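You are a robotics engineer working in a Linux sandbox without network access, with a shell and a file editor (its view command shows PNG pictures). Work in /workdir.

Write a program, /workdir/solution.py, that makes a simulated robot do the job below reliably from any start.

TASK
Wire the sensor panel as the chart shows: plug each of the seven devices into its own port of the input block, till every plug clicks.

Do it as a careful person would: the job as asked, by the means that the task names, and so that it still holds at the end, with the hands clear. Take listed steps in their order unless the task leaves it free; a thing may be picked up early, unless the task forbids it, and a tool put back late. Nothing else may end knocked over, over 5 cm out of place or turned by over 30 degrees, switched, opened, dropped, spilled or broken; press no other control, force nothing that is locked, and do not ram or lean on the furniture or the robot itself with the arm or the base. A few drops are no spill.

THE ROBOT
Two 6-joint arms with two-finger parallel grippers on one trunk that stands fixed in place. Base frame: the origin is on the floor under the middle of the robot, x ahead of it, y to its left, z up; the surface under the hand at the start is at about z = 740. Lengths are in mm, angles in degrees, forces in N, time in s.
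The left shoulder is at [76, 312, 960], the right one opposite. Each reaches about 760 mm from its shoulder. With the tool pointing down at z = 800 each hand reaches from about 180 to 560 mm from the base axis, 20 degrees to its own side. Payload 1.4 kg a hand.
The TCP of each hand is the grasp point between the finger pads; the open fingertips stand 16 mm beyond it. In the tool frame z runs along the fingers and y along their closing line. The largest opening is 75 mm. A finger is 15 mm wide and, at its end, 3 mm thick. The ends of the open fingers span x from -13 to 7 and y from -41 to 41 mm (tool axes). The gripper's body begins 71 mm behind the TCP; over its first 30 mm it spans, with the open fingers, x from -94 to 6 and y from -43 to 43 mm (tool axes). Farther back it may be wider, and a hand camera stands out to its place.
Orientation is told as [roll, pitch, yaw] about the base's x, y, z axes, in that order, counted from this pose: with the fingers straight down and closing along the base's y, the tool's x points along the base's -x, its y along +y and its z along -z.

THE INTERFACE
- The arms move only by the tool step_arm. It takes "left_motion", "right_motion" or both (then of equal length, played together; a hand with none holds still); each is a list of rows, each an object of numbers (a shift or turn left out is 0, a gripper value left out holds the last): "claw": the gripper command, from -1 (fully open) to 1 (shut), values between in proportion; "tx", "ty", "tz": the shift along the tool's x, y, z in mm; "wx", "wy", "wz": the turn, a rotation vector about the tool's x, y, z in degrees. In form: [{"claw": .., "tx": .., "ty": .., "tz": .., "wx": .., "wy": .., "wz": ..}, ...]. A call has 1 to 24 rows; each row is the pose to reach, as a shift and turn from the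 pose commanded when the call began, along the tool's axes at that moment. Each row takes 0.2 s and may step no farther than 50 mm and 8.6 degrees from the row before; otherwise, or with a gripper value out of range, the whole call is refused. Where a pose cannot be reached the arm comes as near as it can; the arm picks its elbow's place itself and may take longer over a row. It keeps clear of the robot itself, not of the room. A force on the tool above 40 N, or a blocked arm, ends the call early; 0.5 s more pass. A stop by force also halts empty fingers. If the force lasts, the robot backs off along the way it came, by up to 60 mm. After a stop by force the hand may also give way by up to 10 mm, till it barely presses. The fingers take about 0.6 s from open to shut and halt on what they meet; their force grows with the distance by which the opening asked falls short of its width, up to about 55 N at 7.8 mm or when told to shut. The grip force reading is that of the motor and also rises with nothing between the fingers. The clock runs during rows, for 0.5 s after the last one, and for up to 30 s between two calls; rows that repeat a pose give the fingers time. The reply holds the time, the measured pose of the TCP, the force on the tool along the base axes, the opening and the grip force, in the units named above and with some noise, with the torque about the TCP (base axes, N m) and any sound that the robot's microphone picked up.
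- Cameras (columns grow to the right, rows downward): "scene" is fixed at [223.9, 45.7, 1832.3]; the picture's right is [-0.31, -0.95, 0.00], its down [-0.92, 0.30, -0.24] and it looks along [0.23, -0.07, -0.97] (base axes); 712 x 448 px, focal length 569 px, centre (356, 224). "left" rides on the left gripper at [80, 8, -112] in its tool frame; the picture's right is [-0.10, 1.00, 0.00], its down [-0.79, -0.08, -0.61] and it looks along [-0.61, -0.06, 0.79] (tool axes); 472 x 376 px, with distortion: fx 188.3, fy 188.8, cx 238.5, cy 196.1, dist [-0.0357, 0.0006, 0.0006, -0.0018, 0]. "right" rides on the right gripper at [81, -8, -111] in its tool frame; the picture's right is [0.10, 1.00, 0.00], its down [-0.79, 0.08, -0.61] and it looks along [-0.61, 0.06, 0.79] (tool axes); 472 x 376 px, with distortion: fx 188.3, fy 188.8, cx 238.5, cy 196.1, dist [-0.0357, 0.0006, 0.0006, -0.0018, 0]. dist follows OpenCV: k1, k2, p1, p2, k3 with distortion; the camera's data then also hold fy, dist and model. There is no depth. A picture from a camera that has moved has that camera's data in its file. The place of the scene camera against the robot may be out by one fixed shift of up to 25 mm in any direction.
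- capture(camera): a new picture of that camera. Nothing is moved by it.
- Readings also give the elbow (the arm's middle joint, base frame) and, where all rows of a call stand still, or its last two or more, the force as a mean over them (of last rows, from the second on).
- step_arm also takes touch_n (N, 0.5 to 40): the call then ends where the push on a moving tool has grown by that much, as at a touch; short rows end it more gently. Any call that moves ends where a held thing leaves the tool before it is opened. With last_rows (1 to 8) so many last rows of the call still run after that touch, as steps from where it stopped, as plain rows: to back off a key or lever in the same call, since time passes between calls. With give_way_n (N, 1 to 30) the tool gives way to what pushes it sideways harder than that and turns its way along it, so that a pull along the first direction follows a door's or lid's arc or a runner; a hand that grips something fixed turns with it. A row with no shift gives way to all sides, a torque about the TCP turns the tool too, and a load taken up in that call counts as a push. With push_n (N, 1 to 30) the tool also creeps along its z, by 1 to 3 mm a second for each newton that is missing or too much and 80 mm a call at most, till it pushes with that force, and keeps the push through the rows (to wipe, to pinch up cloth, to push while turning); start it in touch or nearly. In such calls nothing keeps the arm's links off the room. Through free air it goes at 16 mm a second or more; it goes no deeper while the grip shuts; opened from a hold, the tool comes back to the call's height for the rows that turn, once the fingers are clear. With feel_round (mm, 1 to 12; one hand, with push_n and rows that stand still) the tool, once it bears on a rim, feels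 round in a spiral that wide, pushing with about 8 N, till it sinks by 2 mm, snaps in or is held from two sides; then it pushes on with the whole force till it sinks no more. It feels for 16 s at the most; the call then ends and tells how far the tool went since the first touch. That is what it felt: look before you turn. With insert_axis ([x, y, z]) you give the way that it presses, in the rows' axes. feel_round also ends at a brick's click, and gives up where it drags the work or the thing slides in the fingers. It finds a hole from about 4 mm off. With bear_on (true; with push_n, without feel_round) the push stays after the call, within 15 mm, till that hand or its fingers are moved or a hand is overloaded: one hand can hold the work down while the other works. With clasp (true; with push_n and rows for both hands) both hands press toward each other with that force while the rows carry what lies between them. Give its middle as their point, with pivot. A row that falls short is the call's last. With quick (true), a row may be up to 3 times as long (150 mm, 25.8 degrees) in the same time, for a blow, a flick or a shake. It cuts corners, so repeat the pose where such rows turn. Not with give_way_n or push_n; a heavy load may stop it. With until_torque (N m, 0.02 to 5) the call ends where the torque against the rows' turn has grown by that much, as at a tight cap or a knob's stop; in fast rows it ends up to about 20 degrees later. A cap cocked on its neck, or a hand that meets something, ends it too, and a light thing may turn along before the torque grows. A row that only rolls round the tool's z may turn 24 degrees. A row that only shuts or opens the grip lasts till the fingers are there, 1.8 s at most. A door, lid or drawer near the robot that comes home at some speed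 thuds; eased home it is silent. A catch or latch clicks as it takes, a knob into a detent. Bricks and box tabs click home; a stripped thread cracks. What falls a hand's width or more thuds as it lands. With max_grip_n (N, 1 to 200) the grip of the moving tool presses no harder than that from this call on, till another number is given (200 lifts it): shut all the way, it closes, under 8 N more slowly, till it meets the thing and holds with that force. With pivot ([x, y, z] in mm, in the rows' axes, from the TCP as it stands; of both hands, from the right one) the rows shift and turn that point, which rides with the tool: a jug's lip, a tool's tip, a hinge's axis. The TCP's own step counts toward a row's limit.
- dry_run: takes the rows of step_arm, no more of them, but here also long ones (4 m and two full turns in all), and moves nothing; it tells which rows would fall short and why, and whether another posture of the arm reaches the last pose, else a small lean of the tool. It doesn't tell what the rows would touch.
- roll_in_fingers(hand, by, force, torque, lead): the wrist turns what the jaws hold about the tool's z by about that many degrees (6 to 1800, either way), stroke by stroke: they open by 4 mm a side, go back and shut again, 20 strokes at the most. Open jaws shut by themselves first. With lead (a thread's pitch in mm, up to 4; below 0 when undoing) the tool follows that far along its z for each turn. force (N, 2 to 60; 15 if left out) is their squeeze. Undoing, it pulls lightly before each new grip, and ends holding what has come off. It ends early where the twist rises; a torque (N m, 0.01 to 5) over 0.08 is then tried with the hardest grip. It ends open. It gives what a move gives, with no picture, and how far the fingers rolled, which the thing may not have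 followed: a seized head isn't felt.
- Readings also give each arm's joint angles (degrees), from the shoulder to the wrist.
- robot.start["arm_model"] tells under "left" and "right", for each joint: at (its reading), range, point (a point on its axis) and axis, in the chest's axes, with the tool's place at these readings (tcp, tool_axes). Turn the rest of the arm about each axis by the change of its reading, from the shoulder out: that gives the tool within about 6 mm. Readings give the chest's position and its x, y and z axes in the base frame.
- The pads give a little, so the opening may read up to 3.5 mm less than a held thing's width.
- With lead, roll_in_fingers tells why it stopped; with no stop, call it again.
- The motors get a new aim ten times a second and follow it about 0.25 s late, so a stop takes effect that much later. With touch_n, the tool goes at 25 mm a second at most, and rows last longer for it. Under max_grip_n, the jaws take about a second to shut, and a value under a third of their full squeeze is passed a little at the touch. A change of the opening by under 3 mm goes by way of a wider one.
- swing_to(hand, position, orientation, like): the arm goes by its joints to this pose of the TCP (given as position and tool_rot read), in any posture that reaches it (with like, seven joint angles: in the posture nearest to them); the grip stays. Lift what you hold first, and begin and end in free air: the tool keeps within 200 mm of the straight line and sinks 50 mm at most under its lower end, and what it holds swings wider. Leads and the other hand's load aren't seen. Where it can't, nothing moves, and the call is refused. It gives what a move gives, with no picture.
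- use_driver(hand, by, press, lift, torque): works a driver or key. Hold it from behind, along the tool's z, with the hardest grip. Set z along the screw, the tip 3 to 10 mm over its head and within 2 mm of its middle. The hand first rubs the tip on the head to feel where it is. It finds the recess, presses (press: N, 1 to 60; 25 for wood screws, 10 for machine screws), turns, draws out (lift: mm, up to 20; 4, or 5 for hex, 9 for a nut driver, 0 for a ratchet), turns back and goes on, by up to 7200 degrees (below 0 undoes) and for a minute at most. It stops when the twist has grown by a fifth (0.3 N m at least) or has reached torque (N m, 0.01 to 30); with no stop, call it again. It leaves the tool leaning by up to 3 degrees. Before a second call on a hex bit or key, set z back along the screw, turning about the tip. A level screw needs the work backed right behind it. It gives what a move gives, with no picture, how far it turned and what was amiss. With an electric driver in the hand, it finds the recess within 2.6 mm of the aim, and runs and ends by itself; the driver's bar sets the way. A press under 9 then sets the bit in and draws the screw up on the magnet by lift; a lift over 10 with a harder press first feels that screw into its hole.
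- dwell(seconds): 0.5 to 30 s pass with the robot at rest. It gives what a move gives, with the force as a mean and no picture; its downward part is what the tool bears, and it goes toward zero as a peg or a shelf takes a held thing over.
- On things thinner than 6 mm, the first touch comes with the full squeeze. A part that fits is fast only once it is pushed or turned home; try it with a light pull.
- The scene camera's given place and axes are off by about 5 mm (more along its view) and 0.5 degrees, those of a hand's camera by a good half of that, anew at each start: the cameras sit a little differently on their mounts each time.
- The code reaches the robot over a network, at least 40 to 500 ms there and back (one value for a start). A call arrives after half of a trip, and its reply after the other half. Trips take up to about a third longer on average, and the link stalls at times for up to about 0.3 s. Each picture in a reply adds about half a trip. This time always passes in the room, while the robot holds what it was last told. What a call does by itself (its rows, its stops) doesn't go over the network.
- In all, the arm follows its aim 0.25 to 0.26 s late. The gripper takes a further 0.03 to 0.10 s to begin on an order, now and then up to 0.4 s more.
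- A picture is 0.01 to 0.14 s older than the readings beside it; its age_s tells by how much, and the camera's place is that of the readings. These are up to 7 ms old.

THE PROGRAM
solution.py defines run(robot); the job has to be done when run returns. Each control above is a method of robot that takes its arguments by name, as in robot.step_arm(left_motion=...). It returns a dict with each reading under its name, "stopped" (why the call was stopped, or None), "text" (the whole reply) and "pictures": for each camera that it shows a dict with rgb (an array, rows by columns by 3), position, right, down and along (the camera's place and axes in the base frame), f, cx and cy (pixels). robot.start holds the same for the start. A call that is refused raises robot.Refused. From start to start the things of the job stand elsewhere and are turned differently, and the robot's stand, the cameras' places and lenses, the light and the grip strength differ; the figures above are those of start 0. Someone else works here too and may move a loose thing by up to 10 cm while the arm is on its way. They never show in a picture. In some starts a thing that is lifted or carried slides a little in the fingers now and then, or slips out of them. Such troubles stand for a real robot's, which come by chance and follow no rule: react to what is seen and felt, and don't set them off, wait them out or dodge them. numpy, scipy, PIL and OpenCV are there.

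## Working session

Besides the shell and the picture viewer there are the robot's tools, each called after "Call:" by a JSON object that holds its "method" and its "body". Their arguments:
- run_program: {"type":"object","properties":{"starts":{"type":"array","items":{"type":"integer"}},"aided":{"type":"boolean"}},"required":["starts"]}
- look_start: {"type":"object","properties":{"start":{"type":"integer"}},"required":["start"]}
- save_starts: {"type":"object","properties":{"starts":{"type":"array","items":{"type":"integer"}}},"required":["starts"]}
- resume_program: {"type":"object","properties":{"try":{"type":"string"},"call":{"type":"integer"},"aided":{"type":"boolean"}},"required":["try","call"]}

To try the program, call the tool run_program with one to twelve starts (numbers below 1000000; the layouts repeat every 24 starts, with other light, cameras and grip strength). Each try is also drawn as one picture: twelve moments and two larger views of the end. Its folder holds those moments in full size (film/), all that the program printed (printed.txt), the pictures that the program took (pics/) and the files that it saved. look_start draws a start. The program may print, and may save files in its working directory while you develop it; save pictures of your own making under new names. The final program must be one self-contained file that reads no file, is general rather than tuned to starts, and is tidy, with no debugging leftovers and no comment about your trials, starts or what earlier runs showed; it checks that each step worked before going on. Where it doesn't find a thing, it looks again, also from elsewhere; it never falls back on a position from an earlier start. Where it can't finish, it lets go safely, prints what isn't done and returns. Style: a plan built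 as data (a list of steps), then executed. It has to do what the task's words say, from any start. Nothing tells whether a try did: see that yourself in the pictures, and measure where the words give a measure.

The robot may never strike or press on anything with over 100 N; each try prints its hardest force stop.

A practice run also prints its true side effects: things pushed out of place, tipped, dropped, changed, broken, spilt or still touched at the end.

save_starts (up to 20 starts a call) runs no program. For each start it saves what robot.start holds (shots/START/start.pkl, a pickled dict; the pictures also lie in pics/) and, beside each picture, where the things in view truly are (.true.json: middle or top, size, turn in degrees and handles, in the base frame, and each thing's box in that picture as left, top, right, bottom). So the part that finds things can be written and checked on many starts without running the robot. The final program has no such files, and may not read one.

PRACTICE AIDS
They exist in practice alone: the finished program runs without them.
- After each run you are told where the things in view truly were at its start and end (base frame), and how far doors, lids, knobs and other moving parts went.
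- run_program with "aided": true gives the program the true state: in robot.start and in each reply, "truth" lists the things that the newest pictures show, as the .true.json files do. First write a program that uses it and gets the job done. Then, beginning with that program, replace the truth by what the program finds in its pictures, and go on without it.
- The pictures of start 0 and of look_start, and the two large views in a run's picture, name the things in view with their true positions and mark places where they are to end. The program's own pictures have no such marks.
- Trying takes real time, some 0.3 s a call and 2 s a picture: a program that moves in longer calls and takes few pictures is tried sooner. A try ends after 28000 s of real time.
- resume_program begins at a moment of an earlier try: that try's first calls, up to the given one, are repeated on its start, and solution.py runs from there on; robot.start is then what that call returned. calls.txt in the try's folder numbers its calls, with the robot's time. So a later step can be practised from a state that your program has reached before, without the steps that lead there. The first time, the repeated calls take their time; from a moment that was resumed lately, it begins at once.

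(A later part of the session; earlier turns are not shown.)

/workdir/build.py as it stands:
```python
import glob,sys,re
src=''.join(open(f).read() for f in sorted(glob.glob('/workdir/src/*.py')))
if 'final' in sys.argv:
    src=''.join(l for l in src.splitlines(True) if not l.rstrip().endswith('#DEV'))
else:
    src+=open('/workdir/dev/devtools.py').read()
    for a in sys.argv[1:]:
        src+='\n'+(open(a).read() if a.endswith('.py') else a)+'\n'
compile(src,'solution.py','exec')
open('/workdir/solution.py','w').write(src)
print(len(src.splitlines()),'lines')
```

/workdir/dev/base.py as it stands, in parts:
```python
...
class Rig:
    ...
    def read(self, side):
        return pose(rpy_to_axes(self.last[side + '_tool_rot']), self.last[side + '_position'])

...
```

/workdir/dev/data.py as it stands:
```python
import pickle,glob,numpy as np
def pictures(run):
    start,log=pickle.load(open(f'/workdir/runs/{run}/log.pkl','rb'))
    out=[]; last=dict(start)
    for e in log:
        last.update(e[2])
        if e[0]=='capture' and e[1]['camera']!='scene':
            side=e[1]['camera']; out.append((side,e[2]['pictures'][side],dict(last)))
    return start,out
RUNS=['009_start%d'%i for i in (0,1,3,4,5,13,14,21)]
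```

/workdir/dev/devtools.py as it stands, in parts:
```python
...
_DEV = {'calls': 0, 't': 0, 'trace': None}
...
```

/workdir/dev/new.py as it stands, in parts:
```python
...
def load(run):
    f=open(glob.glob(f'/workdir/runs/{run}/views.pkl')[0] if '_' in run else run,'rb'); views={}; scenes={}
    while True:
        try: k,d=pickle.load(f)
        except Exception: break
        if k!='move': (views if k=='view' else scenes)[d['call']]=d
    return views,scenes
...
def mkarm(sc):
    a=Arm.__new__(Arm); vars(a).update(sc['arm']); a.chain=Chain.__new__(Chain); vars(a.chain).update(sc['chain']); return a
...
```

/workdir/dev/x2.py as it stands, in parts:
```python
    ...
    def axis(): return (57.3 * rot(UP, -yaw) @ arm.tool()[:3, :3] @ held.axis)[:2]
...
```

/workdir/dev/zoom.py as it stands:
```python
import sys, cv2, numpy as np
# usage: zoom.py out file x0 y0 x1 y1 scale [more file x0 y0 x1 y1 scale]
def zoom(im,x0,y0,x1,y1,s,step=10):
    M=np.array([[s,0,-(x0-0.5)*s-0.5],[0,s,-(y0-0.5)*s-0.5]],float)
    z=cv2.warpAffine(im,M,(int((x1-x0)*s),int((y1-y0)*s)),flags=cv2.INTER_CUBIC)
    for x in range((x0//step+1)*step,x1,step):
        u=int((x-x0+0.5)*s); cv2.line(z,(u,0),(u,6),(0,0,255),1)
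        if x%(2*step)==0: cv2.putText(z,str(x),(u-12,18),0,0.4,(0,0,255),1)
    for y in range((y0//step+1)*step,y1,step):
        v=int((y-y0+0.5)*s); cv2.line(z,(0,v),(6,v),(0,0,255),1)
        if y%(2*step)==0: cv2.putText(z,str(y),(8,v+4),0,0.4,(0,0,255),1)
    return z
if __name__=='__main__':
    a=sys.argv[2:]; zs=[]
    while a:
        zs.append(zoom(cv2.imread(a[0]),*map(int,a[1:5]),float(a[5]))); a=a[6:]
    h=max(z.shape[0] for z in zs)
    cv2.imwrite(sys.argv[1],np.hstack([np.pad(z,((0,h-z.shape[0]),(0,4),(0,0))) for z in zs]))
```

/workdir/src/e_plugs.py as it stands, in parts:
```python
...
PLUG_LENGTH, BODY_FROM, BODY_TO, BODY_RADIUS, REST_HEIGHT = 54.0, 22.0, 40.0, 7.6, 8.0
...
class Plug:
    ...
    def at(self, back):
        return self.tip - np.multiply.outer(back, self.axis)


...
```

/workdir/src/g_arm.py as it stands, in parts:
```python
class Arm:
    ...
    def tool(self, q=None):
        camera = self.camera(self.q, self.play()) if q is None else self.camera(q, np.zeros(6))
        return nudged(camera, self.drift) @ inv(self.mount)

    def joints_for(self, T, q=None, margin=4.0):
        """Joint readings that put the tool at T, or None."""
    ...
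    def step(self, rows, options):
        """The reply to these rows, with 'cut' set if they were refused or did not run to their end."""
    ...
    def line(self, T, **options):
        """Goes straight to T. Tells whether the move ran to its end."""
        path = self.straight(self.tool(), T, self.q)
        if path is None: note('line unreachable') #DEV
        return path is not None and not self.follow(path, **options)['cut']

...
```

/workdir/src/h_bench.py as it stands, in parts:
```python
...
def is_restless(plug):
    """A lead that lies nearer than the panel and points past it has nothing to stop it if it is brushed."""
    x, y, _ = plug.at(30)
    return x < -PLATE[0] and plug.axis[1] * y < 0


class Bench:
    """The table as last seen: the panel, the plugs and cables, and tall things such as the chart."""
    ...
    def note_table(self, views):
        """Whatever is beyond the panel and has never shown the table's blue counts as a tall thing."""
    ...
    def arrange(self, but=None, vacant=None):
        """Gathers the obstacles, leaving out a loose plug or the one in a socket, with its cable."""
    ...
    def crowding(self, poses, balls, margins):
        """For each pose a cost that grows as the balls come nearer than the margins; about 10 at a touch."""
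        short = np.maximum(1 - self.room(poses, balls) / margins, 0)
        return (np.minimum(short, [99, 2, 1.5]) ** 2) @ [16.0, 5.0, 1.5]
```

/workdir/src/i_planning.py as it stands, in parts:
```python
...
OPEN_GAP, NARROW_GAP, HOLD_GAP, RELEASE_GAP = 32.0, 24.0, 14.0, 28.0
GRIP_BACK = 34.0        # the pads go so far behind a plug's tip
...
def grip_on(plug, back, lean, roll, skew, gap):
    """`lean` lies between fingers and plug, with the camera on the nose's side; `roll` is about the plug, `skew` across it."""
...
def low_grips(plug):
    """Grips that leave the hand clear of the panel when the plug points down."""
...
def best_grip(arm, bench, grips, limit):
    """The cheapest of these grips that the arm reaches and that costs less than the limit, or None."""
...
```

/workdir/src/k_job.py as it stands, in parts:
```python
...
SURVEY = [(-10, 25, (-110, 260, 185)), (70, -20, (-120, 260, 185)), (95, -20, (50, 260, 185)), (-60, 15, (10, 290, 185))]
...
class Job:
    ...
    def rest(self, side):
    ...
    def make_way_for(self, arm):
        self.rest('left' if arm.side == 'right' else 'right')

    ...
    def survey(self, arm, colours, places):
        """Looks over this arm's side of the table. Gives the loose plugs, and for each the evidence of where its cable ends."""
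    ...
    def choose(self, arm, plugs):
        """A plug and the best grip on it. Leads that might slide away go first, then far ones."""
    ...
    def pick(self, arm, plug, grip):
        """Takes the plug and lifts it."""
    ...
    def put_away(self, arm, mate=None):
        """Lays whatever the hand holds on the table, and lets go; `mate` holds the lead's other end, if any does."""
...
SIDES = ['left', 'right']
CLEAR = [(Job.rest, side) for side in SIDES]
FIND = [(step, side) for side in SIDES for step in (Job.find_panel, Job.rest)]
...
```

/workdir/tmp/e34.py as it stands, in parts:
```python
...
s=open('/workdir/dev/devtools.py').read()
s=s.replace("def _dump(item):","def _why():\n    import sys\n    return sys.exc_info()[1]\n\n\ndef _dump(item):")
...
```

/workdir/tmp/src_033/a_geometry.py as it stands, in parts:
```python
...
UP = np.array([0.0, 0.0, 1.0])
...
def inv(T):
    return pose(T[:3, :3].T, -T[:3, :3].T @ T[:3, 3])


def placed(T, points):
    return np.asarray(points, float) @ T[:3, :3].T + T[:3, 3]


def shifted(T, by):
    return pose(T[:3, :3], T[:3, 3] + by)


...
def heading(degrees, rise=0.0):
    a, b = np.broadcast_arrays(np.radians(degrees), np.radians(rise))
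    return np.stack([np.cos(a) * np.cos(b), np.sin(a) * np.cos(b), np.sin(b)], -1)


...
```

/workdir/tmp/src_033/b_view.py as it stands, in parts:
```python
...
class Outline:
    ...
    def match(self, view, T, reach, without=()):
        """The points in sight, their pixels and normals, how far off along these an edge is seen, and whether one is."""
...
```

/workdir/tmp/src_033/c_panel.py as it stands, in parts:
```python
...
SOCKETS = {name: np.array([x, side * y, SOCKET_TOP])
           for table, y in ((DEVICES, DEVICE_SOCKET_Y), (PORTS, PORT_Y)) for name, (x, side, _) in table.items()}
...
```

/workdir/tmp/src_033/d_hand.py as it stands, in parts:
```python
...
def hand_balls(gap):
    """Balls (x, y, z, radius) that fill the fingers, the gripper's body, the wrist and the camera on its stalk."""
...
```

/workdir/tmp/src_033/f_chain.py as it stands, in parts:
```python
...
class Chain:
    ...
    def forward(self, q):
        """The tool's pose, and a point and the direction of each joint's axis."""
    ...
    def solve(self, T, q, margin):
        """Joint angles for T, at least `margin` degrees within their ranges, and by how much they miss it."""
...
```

View /workdir/tmp/a.png

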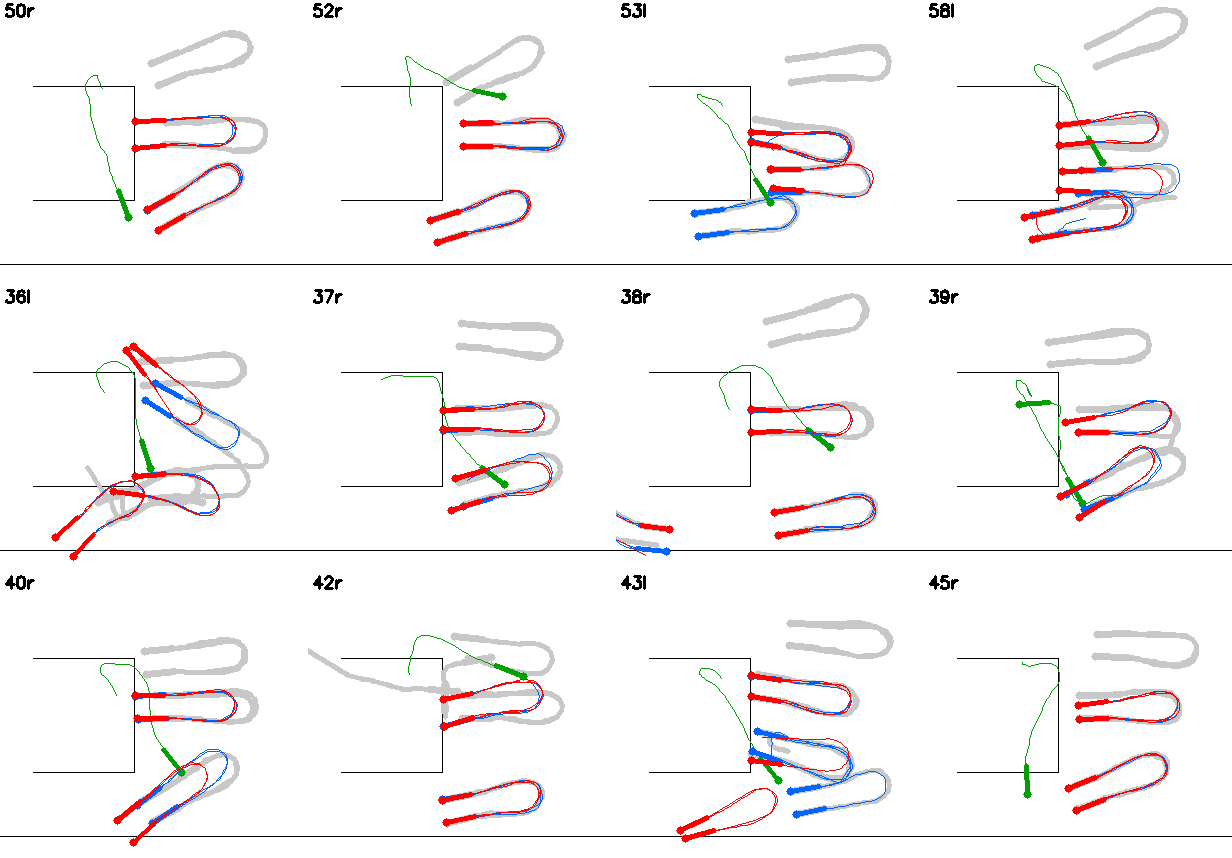

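```bash
cd /workdir && cat > tmp/w4.py <<'EOF'
exec(open('/workdir/dev/new.py').read())
cv2.setNumThreads(1)
def bench_of(sc,arm):
    b=Bench(); b.plugged=list(sc['plugged']); b.arches=dict(sc['arches']); b.seen_bare=sc['bare']; b.note_table([])
    b.loose[arm.sign]=[Plug(*p,c) for p,c in zip(sc['plugs'],sc['cables'])]; b.arrange(); return b
if __name__=='__main__':
  for d in sorted(glob.glob('/workdir/runs/03[23]*')):
    run=d.split('/')[-1]; views,scenes=load(run)
    for side,socket in (('left','NETWORK'),('right','SUPPLY')):
        sc=[s for s in scenes.values() if s['side']==side][0]; arm=mkarm(sc); b=bench_of(sc,arm)
        b.loose[arm.sign]=[p for p in b.loose[arm.sign] if p.colour=='yellow']; b.arrange()
        out=[]
        for bearing in (39,51,63,75,87,99,111,123,135,147):
            pointing=arm.sign*(bearing+42); mid=SOCKETS[socket]+130*heading(arm.sign*bearing)+61*heading(pointing); mid[2]=REST_HEIGHT
            plug=Plug('green',mid+GRIP_BACK*heading(pointing),heading(pointing)); plug.cable=plug.at(np.arange(54,200,7.0))
            g=best_grip(arm,b,low_grips(plug),50)
            out.append(f'{g.cost:4.0f}' if g else '   -')
        print(run[-2:],side[0],arm.base[:2,3].round(),*out)
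EOF
python3 tmp/w4.py | sort -k2,2 -s
```

```text
36 l [-467.    5.]    -    -   11    9   12   25    9    4   25    -
37 l [-477.   -7.]    -    -    9    7   25   23    8    4    3   36
38 l [-463.  -10.]    -    -   15   10   35   33   14    5    6   36
39 l [-459.   -1.]    -    -    -    -   19   20   18   24   21   36
40 l [-484.   -5.]   20    7    6    6   16   21    4   24   22    -
41 l [-475.  -77.]    -    8    7   12   14   12   18   17   23   36
42 l [-430.  128.]    -   10    8    7   21   26   25   19   18   37
43 l [-463.   14.]    -    -    -   19   13   16    9   19   29   43
44 l [-479.   80.]    -    -    -   17   27   34    6    5    3   36
45 l [-469.   17.]    -    -   11   11   21   32   10   24   22   41
46 l [-477.   11.]    -    -   16    8   14   15    5    4   19   40
47 l [-478.   87.]    -    -    -   21    9   13    7   15   26   37
48 l [-466.  -21.]    -    -   14   15   15   16    5    5    3   45
49 l [-472.   10.]    -    -   11    9   33   26   11    3    3   36
50 l [-472.   25.]    -    -    -   11   15   19    5   30   23    -
51 l [-480.    6.]    -   15    9    8   24   25    5    4    3   36
52 l [-416.  120.]    -    -   12    9   18   30   10   21   23    -
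53 l [-466.   13.]    -    -    -    -   19   10   26   25   18   44
54 l [-465.   11.]    -    -   10    8   22   25   14   20   22   36
55 l [-468.  -49.]   21    7    6   14    8    4   22   16    3   36
56 l [-483.  -31.]    -    -   39   13   13    4    2    3    3   36
57 l [-483.   32.]    -    9    7    8   14   11    2    2    3   36
58 l [-466. -104.]    7    8    7    6   13   12   14   19   14   36
59 l [-457.   10.]    -    -    -   20   16   10   18   24   20   36
36 r [-480.   -6.]    -    -    9    7   19   14    9    3    3    9
37 r [-485.  -32.]    -    -    -   10   15   14    7    3   18   10
38 r [-469.   16.]    -    -   10    8   16   16    7    4    3    9
39 r [-467.   30.]    -   10    8    6   15   14    7    3    7    9
40 r [-479.  -51.]    -    -   12    9   17   15    7    3    3    9
41 r [-478.  -99.]    -    -    -    -   19   18   14   21   15    9
42 r [-436.   92.]   24    4    1    1   10   11    6    2    3    9
43 r [-458.   42.]    -    -    -   11   15   16    6    5    3    9
44 r [-477.   62.]   33    7    6    6   28   26   16    3   23   12
45 r [-475.   34.]    -    -   10    7   16   15    7    3    3    9
46 r [-470.   15.]    -    -    9    7   32   29   16    5   20    9
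47 r [-474.   52.]    -    -    -    9   33   28   15    5    3    9
48 r [-469.  -45.]    -    -    -    -   18   18    8    5    3   11
49 r [-473.   -2.]    -    -   39    6   14   12    5    3    3    9
50 r [-461.   33.]    -    -    9    7   33   30   12    3    4    9
51 r [-479.   -6.]    -    -   10    8   17   16    7    4    3    9
52 r [-423.  127.]    -    9    3    1   10   12    6    2    3    9
53 r [-466.   34.]    -    -    -   10   17   16    7    5    3    9
54 r [-457.   34.]    -    -    -   11   16   12    8    5    3    9
55 r [-469.  -43.]    -    -    -   11   34   27   13    5    3    9
56 r [-484.  -27.]    -    -   11    9   17   16    7    9    9    9
57 r [-467.    8.]    -    -    -   11   16   16    8    5    4    9
58 r [-484. -107.]    -    -    -    -   20   20   10    5    3    9
59 r [-488.  -22.]    -    9    8    6   15   14    7    3    3    9
```

```bash
cd /workdir && cat > tmp/w5.py <<'EOF'
import sys,re,glob,numpy as np
rows=[]
for d in sorted(glob.glob('/workdir/runs/03[123]*')):
    pend=None; step=''; L=open(d+'/trace.txt').read().split('\n'); cost=0
    for k,l in enumerate(L):
        m=re.match(r'#(\d+) t\d+ c\d+ +(.*)',l)
        if not m: continue
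        c,t=m.groups()
        if t.startswith('=== STEP ['): step=t[11:-2]
        if t.startswith('best place cost'): cost=float(t.split()[-1])
        if t.startswith('SETBACK'): pend=None
        if t.startswith('hang for') and step in ('NETWORK','SUPPLY'):
            n=[float(x) for x in re.findall(r'-?\d+\.?\d*',t)]; pend=(c,step,n,cost if '033' in d else n[3])
        elif t.startswith('survey') and pend:
            pl=[p for p in re.findall(r"\((\d+), '(\w)', ([\d.]+), (-?\d+), (-?\d+), (-?\d+), (-?\d+), (-?\d+)\)",t) if p[1]!='y']
            # attempts until the next snap
            tries=0
            for l2 in L[k:]:
                if 'SETBACK' in l2: tries+=1
                if 'heard: snap' in l2: break
            ch=next((l2 for l2 in L[k:k+6] if 'choices' in l2),'')
            rows.append((pend[2][0],f"{d[-11:]} {pend[1][:3]} plan {pend[2][:2]} cost {pend[3]} landed {[p[3:] for p in pl[:1]]} grip {re.findall(r'([0-9.]+)\)\]',ch)} setbacks {tries}".replace("'",'')))
            pend=None
for r in sorted(rows): print(r[1])
EOF
python3 tmp/w5.py
```

```text
032_start45 SUP plan [-107.0, -152.0] cost 35.0 landed [(-111, -127, 12, -179, -10)] grip [0.4] setbacks 1
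033_start50 SUP plan [-107.0, -152.0] cost 34.9 landed [(-105, -161, 14, -158, -16)] grip [1.2] setbacks 0
032_start39 SUP plan [-91.0, -206.0] cost 34.5 landed [(-107, -211, 23, -149, -10)] grip [24.5] setbacks 0
032_start41 SUP plan [-91.0, -206.0] cost 24.8 landed [(-73, -199, 8, -164, 0)] grip [11.5] setbacks 2
033_start53 NET plan [-91.0, 206.0] cost 64.1 landed [(-82, 204, 15, 149, -20)] grip [14.4] setbacks 0
031_start29 NET plan [-82.0, 223.0] cost 35.6 landed [(-119, 221, 12, 151, -10)] grip [5.0] setbacks 1
031_start30 SUP plan [-71.0, -239.0] cost 17.1 landed [(-45, -209, 11, -154, -7)] grip [8.9] setbacks 1
031_start35 NET plan [-71.0, 239.0] cost 34.7 landed [(-58, 230, 10, 128, -5)] grip [25.5] setbacks 2
032_start36 SUP plan [-71.0, -239.0] cost 8.2 landed [(-53, -198, 8, -160, 0)] grip [16.5] setbacks 1
032_start39 NET plan [-71.0, 239.0] cost 43.2 landed [(-82, 198, 8, 165, 0)] grip [18.1] setbacks 2
032_start43 NET plan [-71.0, 239.0] cost 54.8 landed [(-93, 215, 15, 140, -18)] grip [27.5] setbacks 3
033_start48 SUP plan [-71.0, -239.0] cost 32.5 landed [(-62, -207, 8, 148, 0)] grip [0.8] setbacks 4
033_start53 SUP plan [-71.0, -239.0] cost 36.0 landed [(-118, -195, 11, -142, 1)] grip [14.9] setbacks 0
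033_start54 SUP plan [-71.0, -239.0] cost 30.1 landed [(-44, -225, 11, -136, -8)] grip [6.3] setbacks 0
033_start59 NET plan [-71.0, 239.0] cost 44.7 landed [(9, 241, 16, 138, -9)] grip [7.9] setbacks 0
031_start24 NET plan [-59.0, 253.0] cost 11.7 landed [(-33, 281, 13, 127, -14)] grip [24.8] setbacks 0
031_start24 SUP plan [-59.0, -253.0] cost 11.6 landed [(-17, -247, 9, -124, -3)] grip [19.4] setbacks 1
031_start27 SUP plan [-59.0, -253.0] cost 6.3 landed [(-32, -240, 8, -130, 0)] grip [16.3] setbacks 0
031_start29 SUP plan [-59.0, -253.0] cost 9.8 landed [(1, -238, 8, -151, 0)] grip [11.1] setbacks 0
031_start30 NET plan [-59.0, 253.0] cost 31.6 landed [(-62, 261, 16, 154, -17)] grip [5.0] setbacks 4
031_start33 NET plan [-59.0, 253.0] cost 7.8 landed [(-68, 261, 12, 132, -8)] grip [1.2] setbacks 0
031_start33 SUP plan [-59.0, -253.0] cost 6.5 landed [(-59, -208, 12, -151, -12)] grip [10.3] setbacks 0
031_start34 SUP plan [-59.0, -253.0] cost 7.3 landed [(-38, -256, 9, -139, -3)] grip [3.8] setbacks 0
031_start35 SUP plan [-59.0, -253.0] cost 6.3 landed [(-14, -257, 13, -151, -14)] grip [10.3] setbacks 0
032_start38 NET plan [-59.0, 253.0] cost 33.1 landed [(-35, 239, 8, 145, 0)] grip [9.7] setbacks 0
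032_start40 SUP plan [-59.0, -253.0] cost 32.6 landed [(-78, -249, 8, -142, 0)] grip [4.6] setbacks 0
032_start43 SUP plan [-59.0, -253.0] cost 10.2 landed [(-45, -215, 8, -153, 0)] grip [10.4] setbacks 0
033_start48 NET plan [-59.0, 253.0] cost 35.6 landed [(-67, 242, 12, 140, -12)] grip [7.7] setbacks 0
033_start48 SUP plan [-59.0, -253.0] cost 8.3 landed [(-25, -243, 10, 159, -2)] grip [13.3] setbacks 0
033_start51 SUP plan [-59.0, -253.0] cost 11.0 landed [(-35, -234, 9, -139, -2)] grip [7.7] setbacks 0
033_start54 NET plan [-59.0, 253.0] cost 38.9 landed [(-59, 267, 16, 151, -15)] grip [4.7] setbacks 0
033_start57 SUP plan [-59.0, -253.0] cost 7.7 landed [(-51, -247, 9, -142, -4)] grip [6.3] setbacks 0
033_start58 SUP plan [-59.0, -253.0] cost 7.4 landed [(-33, -254, 11, -135, -8)] grip [10.4] setbacks 0
033_start59 SUP plan [-59.0, -253.0] cost 9.2 landed [(-39, -252, 8, -143, 0)] grip [4.6] setbacks 0
031_start25 NET plan [-45.0, 266.0] cost 14.5 landed [(-13, 261, 9, 139, -3)] grip [14.4] setbacks 0
031_start25 SUP plan [-45.0, -266.0] cost 10.3 landed [(-32, -253, 9, -141, -2)] grip [6.1] setbacks 0
031_start26 NET plan [-45.0, 266.0] cost 23.8 landed [(-5, 239, 8, 145, 0)] grip [28.3] setbacks 1
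031_start27 NET plan [-45.0, 266.0] cost 10.2 landed [(-29, 244, 8, 125, 0)] grip [11.6] setbacks 0
031_start30 NET plan [-45.0, 266.0] cost 17.2 landed [(-90, 218, 18, 85, -27)] grip [7.4] setbacks 1
031_start31 SUP plan [-45.0, -266.0] cost 12.3 landed [(-21, -263, 12, -148, -10)] grip [6.2] setbacks 0
032_start36 NET plan [-45.0, 266.0] cost 33.6 landed [(-40, 202, 8, 163, 0)] grip [15.7] setbacks 3
032_start37 NET plan [-45.0, 266.0] cost 27.1 landed [(-31, 235, 10, 132, -6)] grip [1.7] setbacks 0
032_start44 NET plan [-45.0, 266.0] cost 14.9 landed [(-23, 241, 8, 129, 0)] grip [5.7] setbacks 0
032_start44 SUP plan [-45.0, -266.0] cost 30.9 landed [(-25, -249, 8, -148, 0)] grip [18.2] setbacks 1
032_start46 NET plan [-45.0, 266.0] cost 38.9 landed [(-14, 273, 9, 150, -4)] grip [11.3] setbacks 0
032_start47 NET plan [-45.0, 266.0] cost 30.5 landed [(-28, 262, 9, 135, -2)] grip [23.7] setbacks 1
032_start47 SUP plan [-45.0, -266.0] cost 14.2 landed [(-15, -284, 9, -85, -4)] grip [12.0] setbacks 0
033_start49 NET plan [-45.0, 266.0] cost 36.2 landed [(-14, 265, 8, 140, 0)] grip [12.1] setbacks 0
033_start50 NET plan [-45.0, 266.0] cost 31.4 landed [(-72, 296, 15, 142, -20)] grip [1.5] setbacks 0
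033_start51 NET plan [-45.0, 266.0] cost 35.8 landed [(-11, 245, 10, 121, -4)] grip [9.2] setbacks 0
033_start55 SUP plan [-45.0, -266.0] cost 20.9 landed [(-32, -259, 12, -142, -12)] grip [5.0] setbacks 0
033_start56 SUP plan [-45.0, -266.0] cost 24.5 landed [(-52, -264, 11, -123, 4)] grip [13.0] setbacks 0
031_start28 NET plan [-30.0, 277.0] cost 17.7 landed [(-32, 285, 13, 144, -13)] grip [7.8] setbacks 0
031_start32 NET plan [-30.0, 277.0] cost 4.6 landed [(-5, 266, 9, 128, -3)] grip [3.8] setbacks 0
032_start37 SUP plan [-30.0, -277.0] cost 33.3 landed [(-81, -271, 13, -128, -13)] grip [5.4] setbacks 0
032_start45 NET plan [-30.0, 277.0] cost 43.7 landed [(1, 283, 22, 121, -19)] grip [0.9] setbacks 1
033_start52 NET plan [-30.0, 277.0] cost 22.9 landed [(-4, 286, 9, 138, -3)] grip [11.4] setbacks 0
033_start56 NET plan [-30.0, 277.0] cost 4.5 landed [(-4, 257, 8, 120, 0)] grip [11.3] setbacks 0
031_start26 SUP plan [-14.0, -287.0] cost 10.3 landed [(25, -281, 9, -121, -4)] grip [11.7] setbacks 0
031_start32 SUP plan [-14.0, -287.0] cost 11.5 landed [(21, -327, 8, -121, 0)] grip [3.7] setbacks 0
031_start34 NET plan [-14.0, 287.0] cost 14.2 landed [(26, 274, 8, 131, 0)] grip [15.3] setbacks 0
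032_start38 SUP plan [-14.0, -287.0] cost 11.1 landed [(-13, -304, 11, -127, -7)] grip [5.3] setbacks 0
032_start46 SUP plan [-14.0, -287.0] cost 34.2 landed [(-7, -272, 12, -147, -9)] grip [10.3] setbacks 0
033_start58 NET plan [-14.0, 287.0] cost 23.8 landed [(-7, 248, 13, 151, -14)] grip [5.2] setbacks 0
031_start28 SUP plan [3.0, -295.0] cost 6.5 landed [(-25, -250, 10, -104, -7)] grip [16.9] setbacks 0
032_start41 NET plan [3.0, 295.0] cost 14.7 landed [(11, 290, 11, 121, -5)] grip [10.0] setbacks 0
033_start49 SUP plan [3.0, -295.0] cost 20.4 landed [(32, -277, 8, -136, 0)] grip [12.8] setbacks 0
033_start55 NET plan [3.0, 295.0] cost 14.1 landed [(24, 262, 13, 139, -14)] grip [10.0] setbacks 0
033_start57 NET plan [3.0, 295.0] cost 14.2 landed [(-2, 252, 14, 126, -17)] grip [3.1] setbacks 0
031_start31 NET plan [21.0, 302.0] cost 11.5 landed [(54, 254, 11, 124, -8)] grip [11.2] setbacks 0
032_start40 NET plan [21.0, 302.0] cost 20.3 landed [(33, 277, 10, 110, -7)] grip [9.8] setbacks 0
032_start42 NET plan [21.0, 302.0] cost 26.4 landed [(40, 302, 14, 131, -16)] grip [2.2] setbacks 0
032_start42 SUP plan [59.0, -308.0] cost 15.7 landed [(83, -300, 8, -111, 0)] grip [4.1] setbacks 1
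033_start52 SUP plan [77.0, -309.0] cost 12.3 landed [(92, -260, 8, -103, 0)] grip [4.4] setbacks 0
```

```bash
cd /workdir && cat > tmp/w6.py <<'EOF'
__name__='x'
exec(open('/workdir/tmp/w4.py').read())
for run,side in (('032_start40','right'),('032_start43','left'),('032_start36','left'),('033_start50','right'),('033_start53','left')):
    views,scenes=load(run); socket='NETWORK' if side=='left' else 'SUPPLY'
    sc=[s for s in scenes.values() if s['side']==side][0]; arm=mkarm(sc); b=bench_of(sc,arm)
    b.loose[arm.sign]=[p for p in b.loose[arm.sign] if p.colour=='yellow']; b.arrange()
    print(run,side,arm.chain.low,arm.chain.high)
    for bearing in (51,63,75,87,99):
        pointing=arm.sign*(bearing+42); mid=SOCKETS[socket]+130*heading(arm.sign*bearing)+61*heading(pointing); mid[2]=REST_HEIGHT
        plug=Plug('green',mid+GRIP_BACK*heading(pointing),heading(pointing))
        out=[]
        for slope,skew in ((60,0),(70,0),(80,0),(60,10*arm.sign),(60,-10*arm.sign)):
            T=grip_on(plug,GRIP_BACK,slope,0,skew,OPEN_GAP).tool
            q,miss=arm.chain.solve(arm.chain.forward(arm.rest)[0]@inv(arm.tool(arm.rest))@T,arm.rest,-20)
            q2=arm.joints_for(T,arm.rest,margin=6.0); q3=arm.joints_for(T,arm.rest); q4=arm.joints_for(shifted(T,45*UP),arm.rest)
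            out.append(f"{slope}/{skew}: {q.round().astype(int)} {int(q2 is not None)}{int(q3 is not None)}{int(q4 is not None)} c{b.crowding([T],hand_balls(NARROW_GAP),[12,16,4])[0]:.0f}")
        print('  ',bearing,mid[:2].round(),*out[:4])
EOF
python3 tmp/w6.py
```

```text
032_start40 right [-148.  -88.    2.  -88.    2. -118.] [173. 118. 175.  88. 178. 118.]
   51 [ 151. -290.] 60/0: [ 16 102 -10  93 120 -70] 000 c4 70/0: [ 13 100 -10  91 111 -73] 000 c4 80/0: [ 11  98 -10  90 102 -75] 000 c4 60/-10: [ 15 101 -10  96 118 -60] 000 c13
   63 [ 115. -303.] 60/0: [ 14 102 -10  99 118 -58] 000 c4 70/0: [ 12 100 -10  95 109 -61] 000 c4 80/0: [ 10  98 -10  93 101 -64] 000 c4 60/-10: [ 13 101 -10 101 115 -49] 000 c4
   75 [  78. -308.] 60/0: [ 13 102 -10 104 114 -45] 000 c4 70/0: [ 11 100 -10 100 107 -49] 000 c4 80/0: [  9  85  16  83 100 -52] 000 c4 60/-10: [ 12 102 -10 106 111 -37] 000 c4
   87 [  40. -305.] 60/0: [ 13 102  -9 108 109 -33] 000 c16 70/0: [ 11  99  -7 103 104 -36] 000 c9 80/0: [  9  70  47  69  98 -40] 111 c8 60/-10: [ 11 102  -9 108 106 -25] 000 c7
   99 [   4. -295.] 60/0: [ 12 101  -7 108 104 -22] 000 c14 70/0: [ 11  79  34  84 101 -24] 110 c8 80/0: [ 10  63  62  63  97 -27] 111 c7 60/-10: [ 10 101  -7 108 100 -15] 000 c8
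032_start43 left [-148.  -88.    2.  -88.    2. -118.] [173. 118. 175.  88. 178. 118.]
   51 [151. 290.] 60/0: [ 15 104 -10  94 118 -73] 000 c279 70/0: [ 12 102 -10  92 109 -76] 000 c274 80/0: [ 10 101 -10  91 100 -78] 000 c198 60/10: [ 14 104 -10  98 116 -63] 000 c484
   63 [115. 303.] 60/0: [ 13 104  -9 101 116 -60] 000 c171 70/0: [ 11 102  -9  97 108 -64] 000 c115 80/0: [  9 100  -9  95  99 -67] 000 c31 60/10: [ 12 104  -9 104 113 -51] 000 c167
   75 [ 78. 308.] 60/0: [ 12 104  -8 106 113 -48] 000 c34 70/0: [ 10 102  -8 101 106 -52] 000 c5 80/0: [  8 100  -9  97  98 -55] 000 c4 60/10: [ 11 104  -8 108 110 -39] 000 c28
   87 [ 40. 305.] 60/0: [ 11 104  -7 108 109 -36] 000 c18 70/0: [ 10 101  -7 105 103 -40] 000 c5 80/0: [  8  77  39  76  97 -43] 000 c5 60/10: [ 10 104  -7 108 105 -28] 000 c6
   99 [  4. 295.] 60/0: [ 11 103  -6 108 104 -25] 000 c16 70/0: [ 10  86  23  92 100 -28] 000 c6 80/0: [  8  68  57  68  95 -31] 111 c6 60/10: [  9 103  -6 108 100 -18] 000 c8
032_start36 left [-148.  -88.    2.  -88.    2. -118.] [173. 118. 175.  88. 178. 118.]
   51 [151. 290.] 60/0: [ 16 102 -10  92 118 -74] 000 c75 70/0: [ 14 100 -10  90 109 -76] 000 c73 80/0: [ 11  99 -10  89  99 -79] 000 c67 60/10: [ 15 102 -10  95 116 -64] 000 c243
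   63 [115. 303.] 60/0: [ 15 102 -10  98 116 -62] 000 c14 70/0: [ 13 100 -10  95 107 -65] 000 c9 80/0: [ 10  99 -10  92  99 -68] 000 c5 60/10: [ 14 102 -10 100 113 -53] 000 c125
   75 [ 78. 308.] 60/0: [ 14 102  -9 103 113 -49] 000 c5 70/0: [ 12 100 -10  99 105 -53] 000 c4 80/0: [  9  87  14  84  98 -56] 000 c4 60/10: [ 12 102  -9 106 110 -41] 000 c15
   87 [ 40. 305.] 60/0: [ 13 102  -8 108 108 -37] 000 c17 70/0: [ 11  87  18  90 103 -40] 000 c8 80/0: [  9  71  47  69  96 -44] 111 c8 60/10: [ 11 102  -8 108 105 -29] 000 c10
   99 [  4. 295.] 60/0: [ 12 102  -7 108 103 -26] 000 c18 70/0: [ 11  78  37  82  99 -29] 010 c14 80/0: [  9  63  62  63  95 -32] 111 c13 60/10: [ 10 102  -7 108 100 -19] 000 c13
033_start50 right [-148.  -88.    2.  -88.    2. -118.] [173. 118. 175.  88. 178. 118.]
   51 [ 151. -290.] 60/0: [ 14 102 -10  91 118 -77] 000 c4 70/0: [ 11 100 -10  90 109 -80] 000 c4 80/0: [  9  99 -10  89  99 -82] 000 c4 60/-10: [ 13 102 -10  94 117 -68] 000 c13
   63 [ 115. -303.] 60/0: [ 12 102 -10  97 116 -65] 000 c4 70/0: [ 10 100 -10  94 108 -68] 000 c4 80/0: [  7  97  -6  92  98 -71] 000 c4 60/-10: [ 11 102 -10 100 114 -56] 000 c4
   75 [  78. -308.] 60/0: [ 11 102  -9 103 113 -53] 000 c4 70/0: [  9 100 -10  99 106 -57] 000 c4 80/0: [  6  79  31  75  98 -60] 000 c4 60/-10: [ 10 102  -9 105 111 -44] 000 c4
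   87 [  40. -305.] 60/0: [ 10 102  -8 107 109 -41] 000 c23 70/0: [  8  86  20  88 103 -44] 000 c17 80/0: [  6  68  52  66  96 -48] 111 c14 60/-10: [  8 102  -8 108 106 -33] 000 c12
   99 [   4. -295.] 60/0: [  9 102  -7 108 105 -30] 000 c21 70/0: [  8  74  45  78 100 -33] 110 c15 80/0: [  6  61  66  61  95 -36] 111 c14 60/-10: [  7 102  -7 108 101 -23] 000 c13
033_start53 left [-148.  -88.    2.  -88.    2. -118.] [173. 118. 175.  88. 178. 118.]
   51 [151. 290.] 60/0: [ 14 105  -9  95 118 -72] 000 c75 70/0: [ 12 103 -10  93 109 -75] 000 c73 80/0: [ 10 101 -10  92 100 -78] 000 c67 60/10: [ 14 104  -9  99 116 -62] 000 c243
   63 [115. 303.] 60/0: [ 13 104  -9 101 116 -60] 000 c14 70/0: [ 11 102  -9  98 108 -63] 000 c9 80/0: [  8 101  -9  95 100 -66] 000 c4 60/10: [ 12 104  -9 104 114 -50] 000 c125
   75 [ 78. 308.] 60/0: [ 12 104  -8 106 113 -47] 000 c4 70/0: [ 10 102  -8 102 106 -51] 000 c4 80/0: [  8 100  -8  98  99 -54] 000 c4 60/10: [ 10 104  -8 108 110 -39] 000 c4
   87 [ 40. 305.] 60/0: [ 11 104  -7 108 109 -36] 000 c14 70/0: [  9 101  -7 105 103 -39] 000 c6 80/0: [  7  78  37  77  97 -42] 000 c6 60/10: [  9 104  -7 108 105 -28] 000 c5
   99 [  4. 295.] 60/0: [ 11 104  -6 108 104 -25] 000 c10 70/0: [  9  91  14  97 100 -27] 000 c4 80/0: [  8  69  55  69  95 -30] 111 c4 60/10: [  8 104  -6 108 100 -17] 000 c4
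```

```bash
cd /workdir && cat > dev/x9.py <<'EOF'
VARIANT = {40: 'C', 50: 'C', 52: 'A', 45: 'A', 53: 'C', 58: 'A', 38: 'C', 43: 'C'}
def _plugs(robot, arm):
    r = robot.capture(camera='scene')
    return [(*placed(arm.base, t['centre']).round().astype(int).tolist()[:2], int(t['yaw'])) for t in r['truth'] if t['name'] == 'yellow plug' and placed(arm.base, t['centre'])[0] < -90]
def _run(robot):
    job = Job(robot)
    for step, *arguments in CLEAR + FIND:
        step(job, *arguments)
    for side in SIDES:
        arm = job.arms[side]
        job.make_way_for(arm)
        plugs, links = job.survey(arm, ['yellow', 'green' if side == 'left' else 'black'], SURVEY)
        doomed = [p for p in plugs if is_restless(p) and p.axis[0] < -0.13]
        if not doomed:
            continue
        print(side, 'start', _plugs(robot, arm))
        for variant, by in (('A', 0), ('C', 130)):
            plug, grip = job.choose(arm, doomed)
            job.pick(arm, plug, grip)
            T = shifted(grip.tool, [0.2 * by, -arm.sign * by, 2])
            arm.line(shifted(T, 30 * UP), speed=0.4)
            arm.line(T, speed=0.2, free=False)
            job.held = None
            job.put_away(arm)
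            job.rest(side)
            for _ in range(3):
                print(variant, round(_DEV['t']), [p for p in _plugs(robot, arm)])
                robot.dwell(seconds=6)
            plugs, links = job.survey(arm, ['yellow', 'green' if side == 'left' else 'black'], SURVEY)
            doomed = sorted([p for p in plugs if p.colour == 'yellow'], key=lambda p: np.linalg.norm(p.at(30) - plug.at(30)))[:1]
        return
EOF
python3 build.py dev/x9.py
```

```text
2150 lines
```

Call:
{"method": "run_program", "body": {"starts": [50,52,45,58], "aided": true}}

```text
start 50: the program ran to its end; ended at 212 s after 102 calls; force stops 0; side effects: none; picture: runs/034_start50/film.png
truly, at the start (base frame, mm): green lead middle [563.0, 294.0, 744.0]; green plug middle [618.0, 213.0, 748.0], turned 23.0 degrees; green plug middle [577.0, 200.0, 748.0], turned 21.0 degrees; yellow lead middle [505.0, 322.0, 745.0]; yellow plug middle [531.0, 229.0, 748.0], turned 7.0 degrees; yellow plug middle [489.0, 228.0, 748.0], turned 5.0 degrees; yellow lead middle [311.0, 211.0, 743.0]; yellow plug middle [339.0, 119.0, 748.0], turned 6.0 degrees; yellow plug middle [297.0, 116.0, 748.0], turned 6.0 degrees; yellow lead middle [371.0, 297.0, 743.0]; yellow plug middle [425.0, 217.0, 748.0], turned 23.0 degrees; yellow plug middle [385.0, 202.0, 748.0], turned 23.0 degrees; black lead middle [640.0, -349.0, 743.0]; black plug middle [631.0, -253.0, 748.0], turned 20.0 degrees; black plug middle [591.0, -266.0, 748.0], turned 20.0 degrees; yellow lead middle [491.0, -376.0, 743.0]
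truly, at the end (base frame, mm): green lead middle [563.0, 294.0, 744.0]; green plug middle [618.0, 213.0, 748.0], turned 23.0 degrees; green plug middle [577.0, 200.0, 748.0], turned 21.0 degrees; yellow lead middle [505.0, 322.0, 745.0]; yellow plug middle [531.0, 229.0, 748.0], turned 7.0 degrees; yellow plug middle [489.0, 228.0, 748.0], turned 5.0 degrees; yellow lead middle [311.0, 211.0, 743.0]; yellow plug middle [339.0, 119.0, 748.0], turned 6.0 degrees; yellow plug middle [297.0, 116.0, 748.0], turned 6.0 degrees; yellow lead middle [371.0, 297.0, 743.0]; yellow plug middle [425.0, 217.0, 748.0], turned 23.0 degrees; yellow plug middle [385.0, 202.0, 748.0], turned 23.0 degrees; black lead middle [640.0, -349.0, 743.0]; black plug middle [631.0, -253.0, 748.0], turned 20.0 degrees; black plug middle [591.0, -266.0, 748.0], turned 20.0 degrees; yellow lead middle [491.0, -376.0, 743.0]
right start [(-116, 132, 6), (-158, 132, 6)]
A 109 [(-116, 132, 6), (-158, 132, 6)]
A 116 [(-116, 132, 6), (-158, 132, 6)]
A 122 [(-116, 132, 6), (-158, 132, 6)]
C 176 [(-116, 132, 6), (-158, 132, 6)]
C 183 [(-116, 132, 6), (-158, 132, 6)]
C 190 [(-116, 132, 6), (-158, 132, 6)]

start 52: the program ran to its end; ended at 238 s after 100 calls; force stops 0; side effects: none; picture: runs/034_start52/film.png
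truly, at the start (base frame, mm): green lead middle [522.0, 220.0, 743.0]; green plug middle [575.0, 139.0, 748.0], turned 23.0 degrees; green plug middle [535.0, 124.0, 748.0], turned 23.0 degrees; yellow lead middle [450.0, 239.0, 743.0]; yellow plug middle [477.0, 147.0, 748.0], turned 6.0 degrees; yellow plug middle [435.0, 144.0, 748.0], turned 6.0 degrees; yellow lead middle [360.0, 206.0, 743.0]; yellow plug middle [380.0, 111.0, 748.0], turned 1.0 degrees; yellow plug middle [338.0, 112.0, 748.0], turned 1.0 degrees; yellow lead middle [253.0, 223.0, 743.0]; yellow plug middle [271.0, 128.0, 748.0], turned 0.0 degrees; yellow plug middle [229.0, 129.0, 748.0], turned 0.0 degrees; black lead middle [575.0, -422.0, 743.0]; black plug middle [550.0, -329.0, 748.0], turned 30.0 degrees; black plug middle [513.0, -348.0, 748.0], turned 30.0 degrees; yellow lead middle [441.0, -457.0, 743.0]
truly, at the end (base frame, mm): green lead middle [522.0, 220.0, 743.0]; green plug middle [575.0, 139.0, 748.0], turned 23.0 degrees; green plug middle [535.0, 124.0, 748.0], turned 23.0 degrees; yellow lead middle [450.0, 239.0, 743.0]; yellow plug middle [477.0, 147.0, 748.0], turned 6.0 degrees; yellow plug middle [435.0, 144.0, 748.0], turned 6.0 degrees; yellow lead middle [360.0, 206.0, 743.0]; yellow plug middle [380.0, 111.0, 748.0], turned 1.0 degrees; yellow plug middle [338.0, 112.0, 748.0], turned 1.0 degrees; yellow lead middle [253.0, 223.0, 743.0]; yellow plug middle [271.0, 128.0, 748.0], turned 0.0 degrees; yellow plug middle [229.0, 129.0, 748.0], turned 0.0 degrees; black lead middle [575.0, -422.0, 743.0]; black plug middle [550.0, -329.0, 748.0], turned 30.0 degrees; black plug middle [513.0, -348.0, 748.0], turned 30.0 degrees; yellow lead middle [441.0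, -457.0, 743.0]
right start [(-148, 245, 0), (-190, 248, 0)]
A 121 [(-148, 245, 0), (-190, 248, 0)]
A 128 [(-148, 245, 0), (-190, 248, 0)]
A 136 [(-148, 245, 0), (-190, 248, 0)]
C 198 [(-148, 245, 0), (-190, 248, 0)]
C 206 [(-148, 245, 0), (-190, 248, 0)]
C 213 [(-148, 245, 0), (-190, 248, 0)]

start 45: the program ran to its end; ended at 235 s after 102 calls; force stops 0; side effects: none; picture: runs/034_start45/film.png
truly, at the start (base frame, mm): green lead middle [593.0, 353.0, 743.0]; green plug middle [616.0, 260.0, 748.0], turned 4.0 degrees; green plug middle [574.0, 258.0, 748.0], turned 4.0 degrees; yellow lead middle [514.0, 355.0, 743.0]; yellow plug middle [525.0, 259.0, 748.0], turned -4.0 degrees; yellow plug middle [483.0, 264.0, 748.0], turned -4.0 degrees; yellow lead middle [376.0, 315.0, 743.0]; yellow plug middle [431.0, 236.0, 748.0], turned 24.0 degrees; yellow plug middle [392.0, 220.0, 748.0], turned 24.0 degrees; yellow lead middle [302.0, 353.0, 743.0]; yellow plug middle [327.0, 260.0, 748.0], turned 5.0 degrees; yellow plug middle [286.0, 258.0, 748.0], turned 5.0 degrees; black lead middle [596.0, -388.0, 743.0]; black plug middle [624.0, -296.0, 748.0], turned -2.0 degrees; black plug middle [582.0, -293.0, 748.0], turned -2.0 degrees; yellow lead middle [491.0, -357.0, 743.0]
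truly, at the end (base frame, mm): green lead middle [593.0, 353.0, 743.0]; green plug middle [616.0, 260.0, 748.0], turned 4.0 degrees; green plug middle [574.0, 258.0, 748.0], turned 4.0 degrees; yellow lead middle [514.0, 355.0, 743.0]; yellow plug middle [525.0, 259.0, 748.0], turned -4.0 degrees; yellow plug middle [483.0, 264.0, 748.0], turned -4.0 degrees; yellow lead middle [376.0, 315.0, 743.0]; yellow plug middle [431.0, 236.0, 748.0], turned 24.0 degrees; yellow plug middle [392.0, 220.0, 748.0], turned 24.0 degrees; yellow lead middle [302.0, 353.0, 743.0]; yellow plug middle [327.0, 260.0, 748.0], turned 5.0 degrees; yellow plug middle [286.0, 258.0, 748.0], turned 5.0 degrees; black lead middle [596.0, -388.0, 743.0]; black plug middle [624.0, -296.0, 748.0], turned -2.0 degrees; black plug middle [582.0, -293.0, 748.0], turned -2.0 degrees; yellow lead middle [491.0, -357.0, 743.0]
right start [(-138, 280, 5), (-179, 280, 5)]
A 123 [(-138, 280, 5), (-179, 280, 5)]
A 130 [(-138, 280, 5), (-179, 280, 5)]
A 137 [(-138, 280, 5), (-179, 280, 5)]
C 197 [(-138, 280, 5), (-179, 280, 5)]
C 204 [(-138, 280, 5), (-179, 280, 5)]
C 211 [(-138, 280, 5), (-179, 280, 5)]

start 58: the program crashed; ended at 79 s after 38 calls; force stops 0; side effects: none; picture: runs/034_start58/film.png
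truly, at the start (base frame, mm): green lead middle [682.0, 439.0, 743.0]; green plug middle [663.0, 344.0, 748.0], turned -21.0 degrees; green plug middle [625.0, 361.0, 748.0], turned -21.0 degrees; yellow lead middle [494.0, 401.0, 743.0]; yellow plug middle [512.0, 306.0, 748.0], turned 0.0 degrees; yellow plug middle [470.0, 308.0, 748.0], turned 0.0 degrees; yellow lead middle [410.0, 440.0, 743.0]; yellow plug middle [428.0, 346.0, 748.0], turned 0.0 degrees; yellow plug middle [386.0, 347.0, 748.0], turned 0.0 degrees; yellow lead middle [347.0, 344.0, 743.0]; yellow plug middle [349.0, 248.0, 748.0], turned -9.0 degrees; yellow plug middle [308.0, 256.0, 748.0], turned -9.0 degrees; black lead middle [602.0, -257.0, 743.0]; black plug middle [599.0, -160.0, 748.0], turned 16.0 degrees; black plug middle [558.0, -170.0, 748.0], turned 16.0 degrees; yellow lead middle [491.0, -257.0, 743.0]
truly, at the end (base frame, mm): green lead middle [682.0, 439.0, 743.0]; green plug middle [663.0, 344.0, 748.0], turned -21.0 degrees; green plug middle [625.0, 361.0, 748.0], turned -21.0 degrees; yellow lead middle [494.0, 401.0, 743.0]; yellow plug middle [512.0, 306.0, 748.0], turned 0.0 degrees; yellow plug middle [470.0, 308.0, 748.0], turned 0.0 degrees; yellow plug middle [428.0, 346.0, 748.0], turned 0.0 degrees; yellow plug middle [386.0, 347.0, 748.0], turned 0.0 degrees; yellow lead middle [347.0, 344.0, 743.0]; yellow plug middle [349.0, 248.0, 748.0], turned -9.0 degrees; yellow plug middle [308.0, 256.0, 748.0], turned -9.0 degrees; black lead middle [602.0, -257.0, 743.0]; black plug middle [599.0, -160.0, 748.0], turned 16.0 degrees; yellow lead middle [491.0, -257.0, 743.0]; yellow plug middle [470.0, -163.0, 748.0], turned 2.0 degrees; yellow lead middle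 [287.0, -110.0, 743.0]
left start [(-95, 260, 0), (-128, 159, -9), (-169, 166, -9)]
Traceback (most recent call last):
  File "solution.py", line 2042, in run
    _run(_Spy(robot))
    ~~~~^^^^^^^^^^^^^
  File "solution.py", line 2137, in _run
    job.pick(arm, plug, grip)
    ~~~~~~~~^^^^^^^^^^^^^^^^^
  File "solution.py", line 1719, in pick
    held = self.between_fingers(arm, grip, 2.0 * on_plug, self.touch_down(arm, grip.tool))
  File "solution.py", line 1746, in between_fingers
    raise Setback('a finger stands on something')
<run_path>.Setback: a finger stands on something
```

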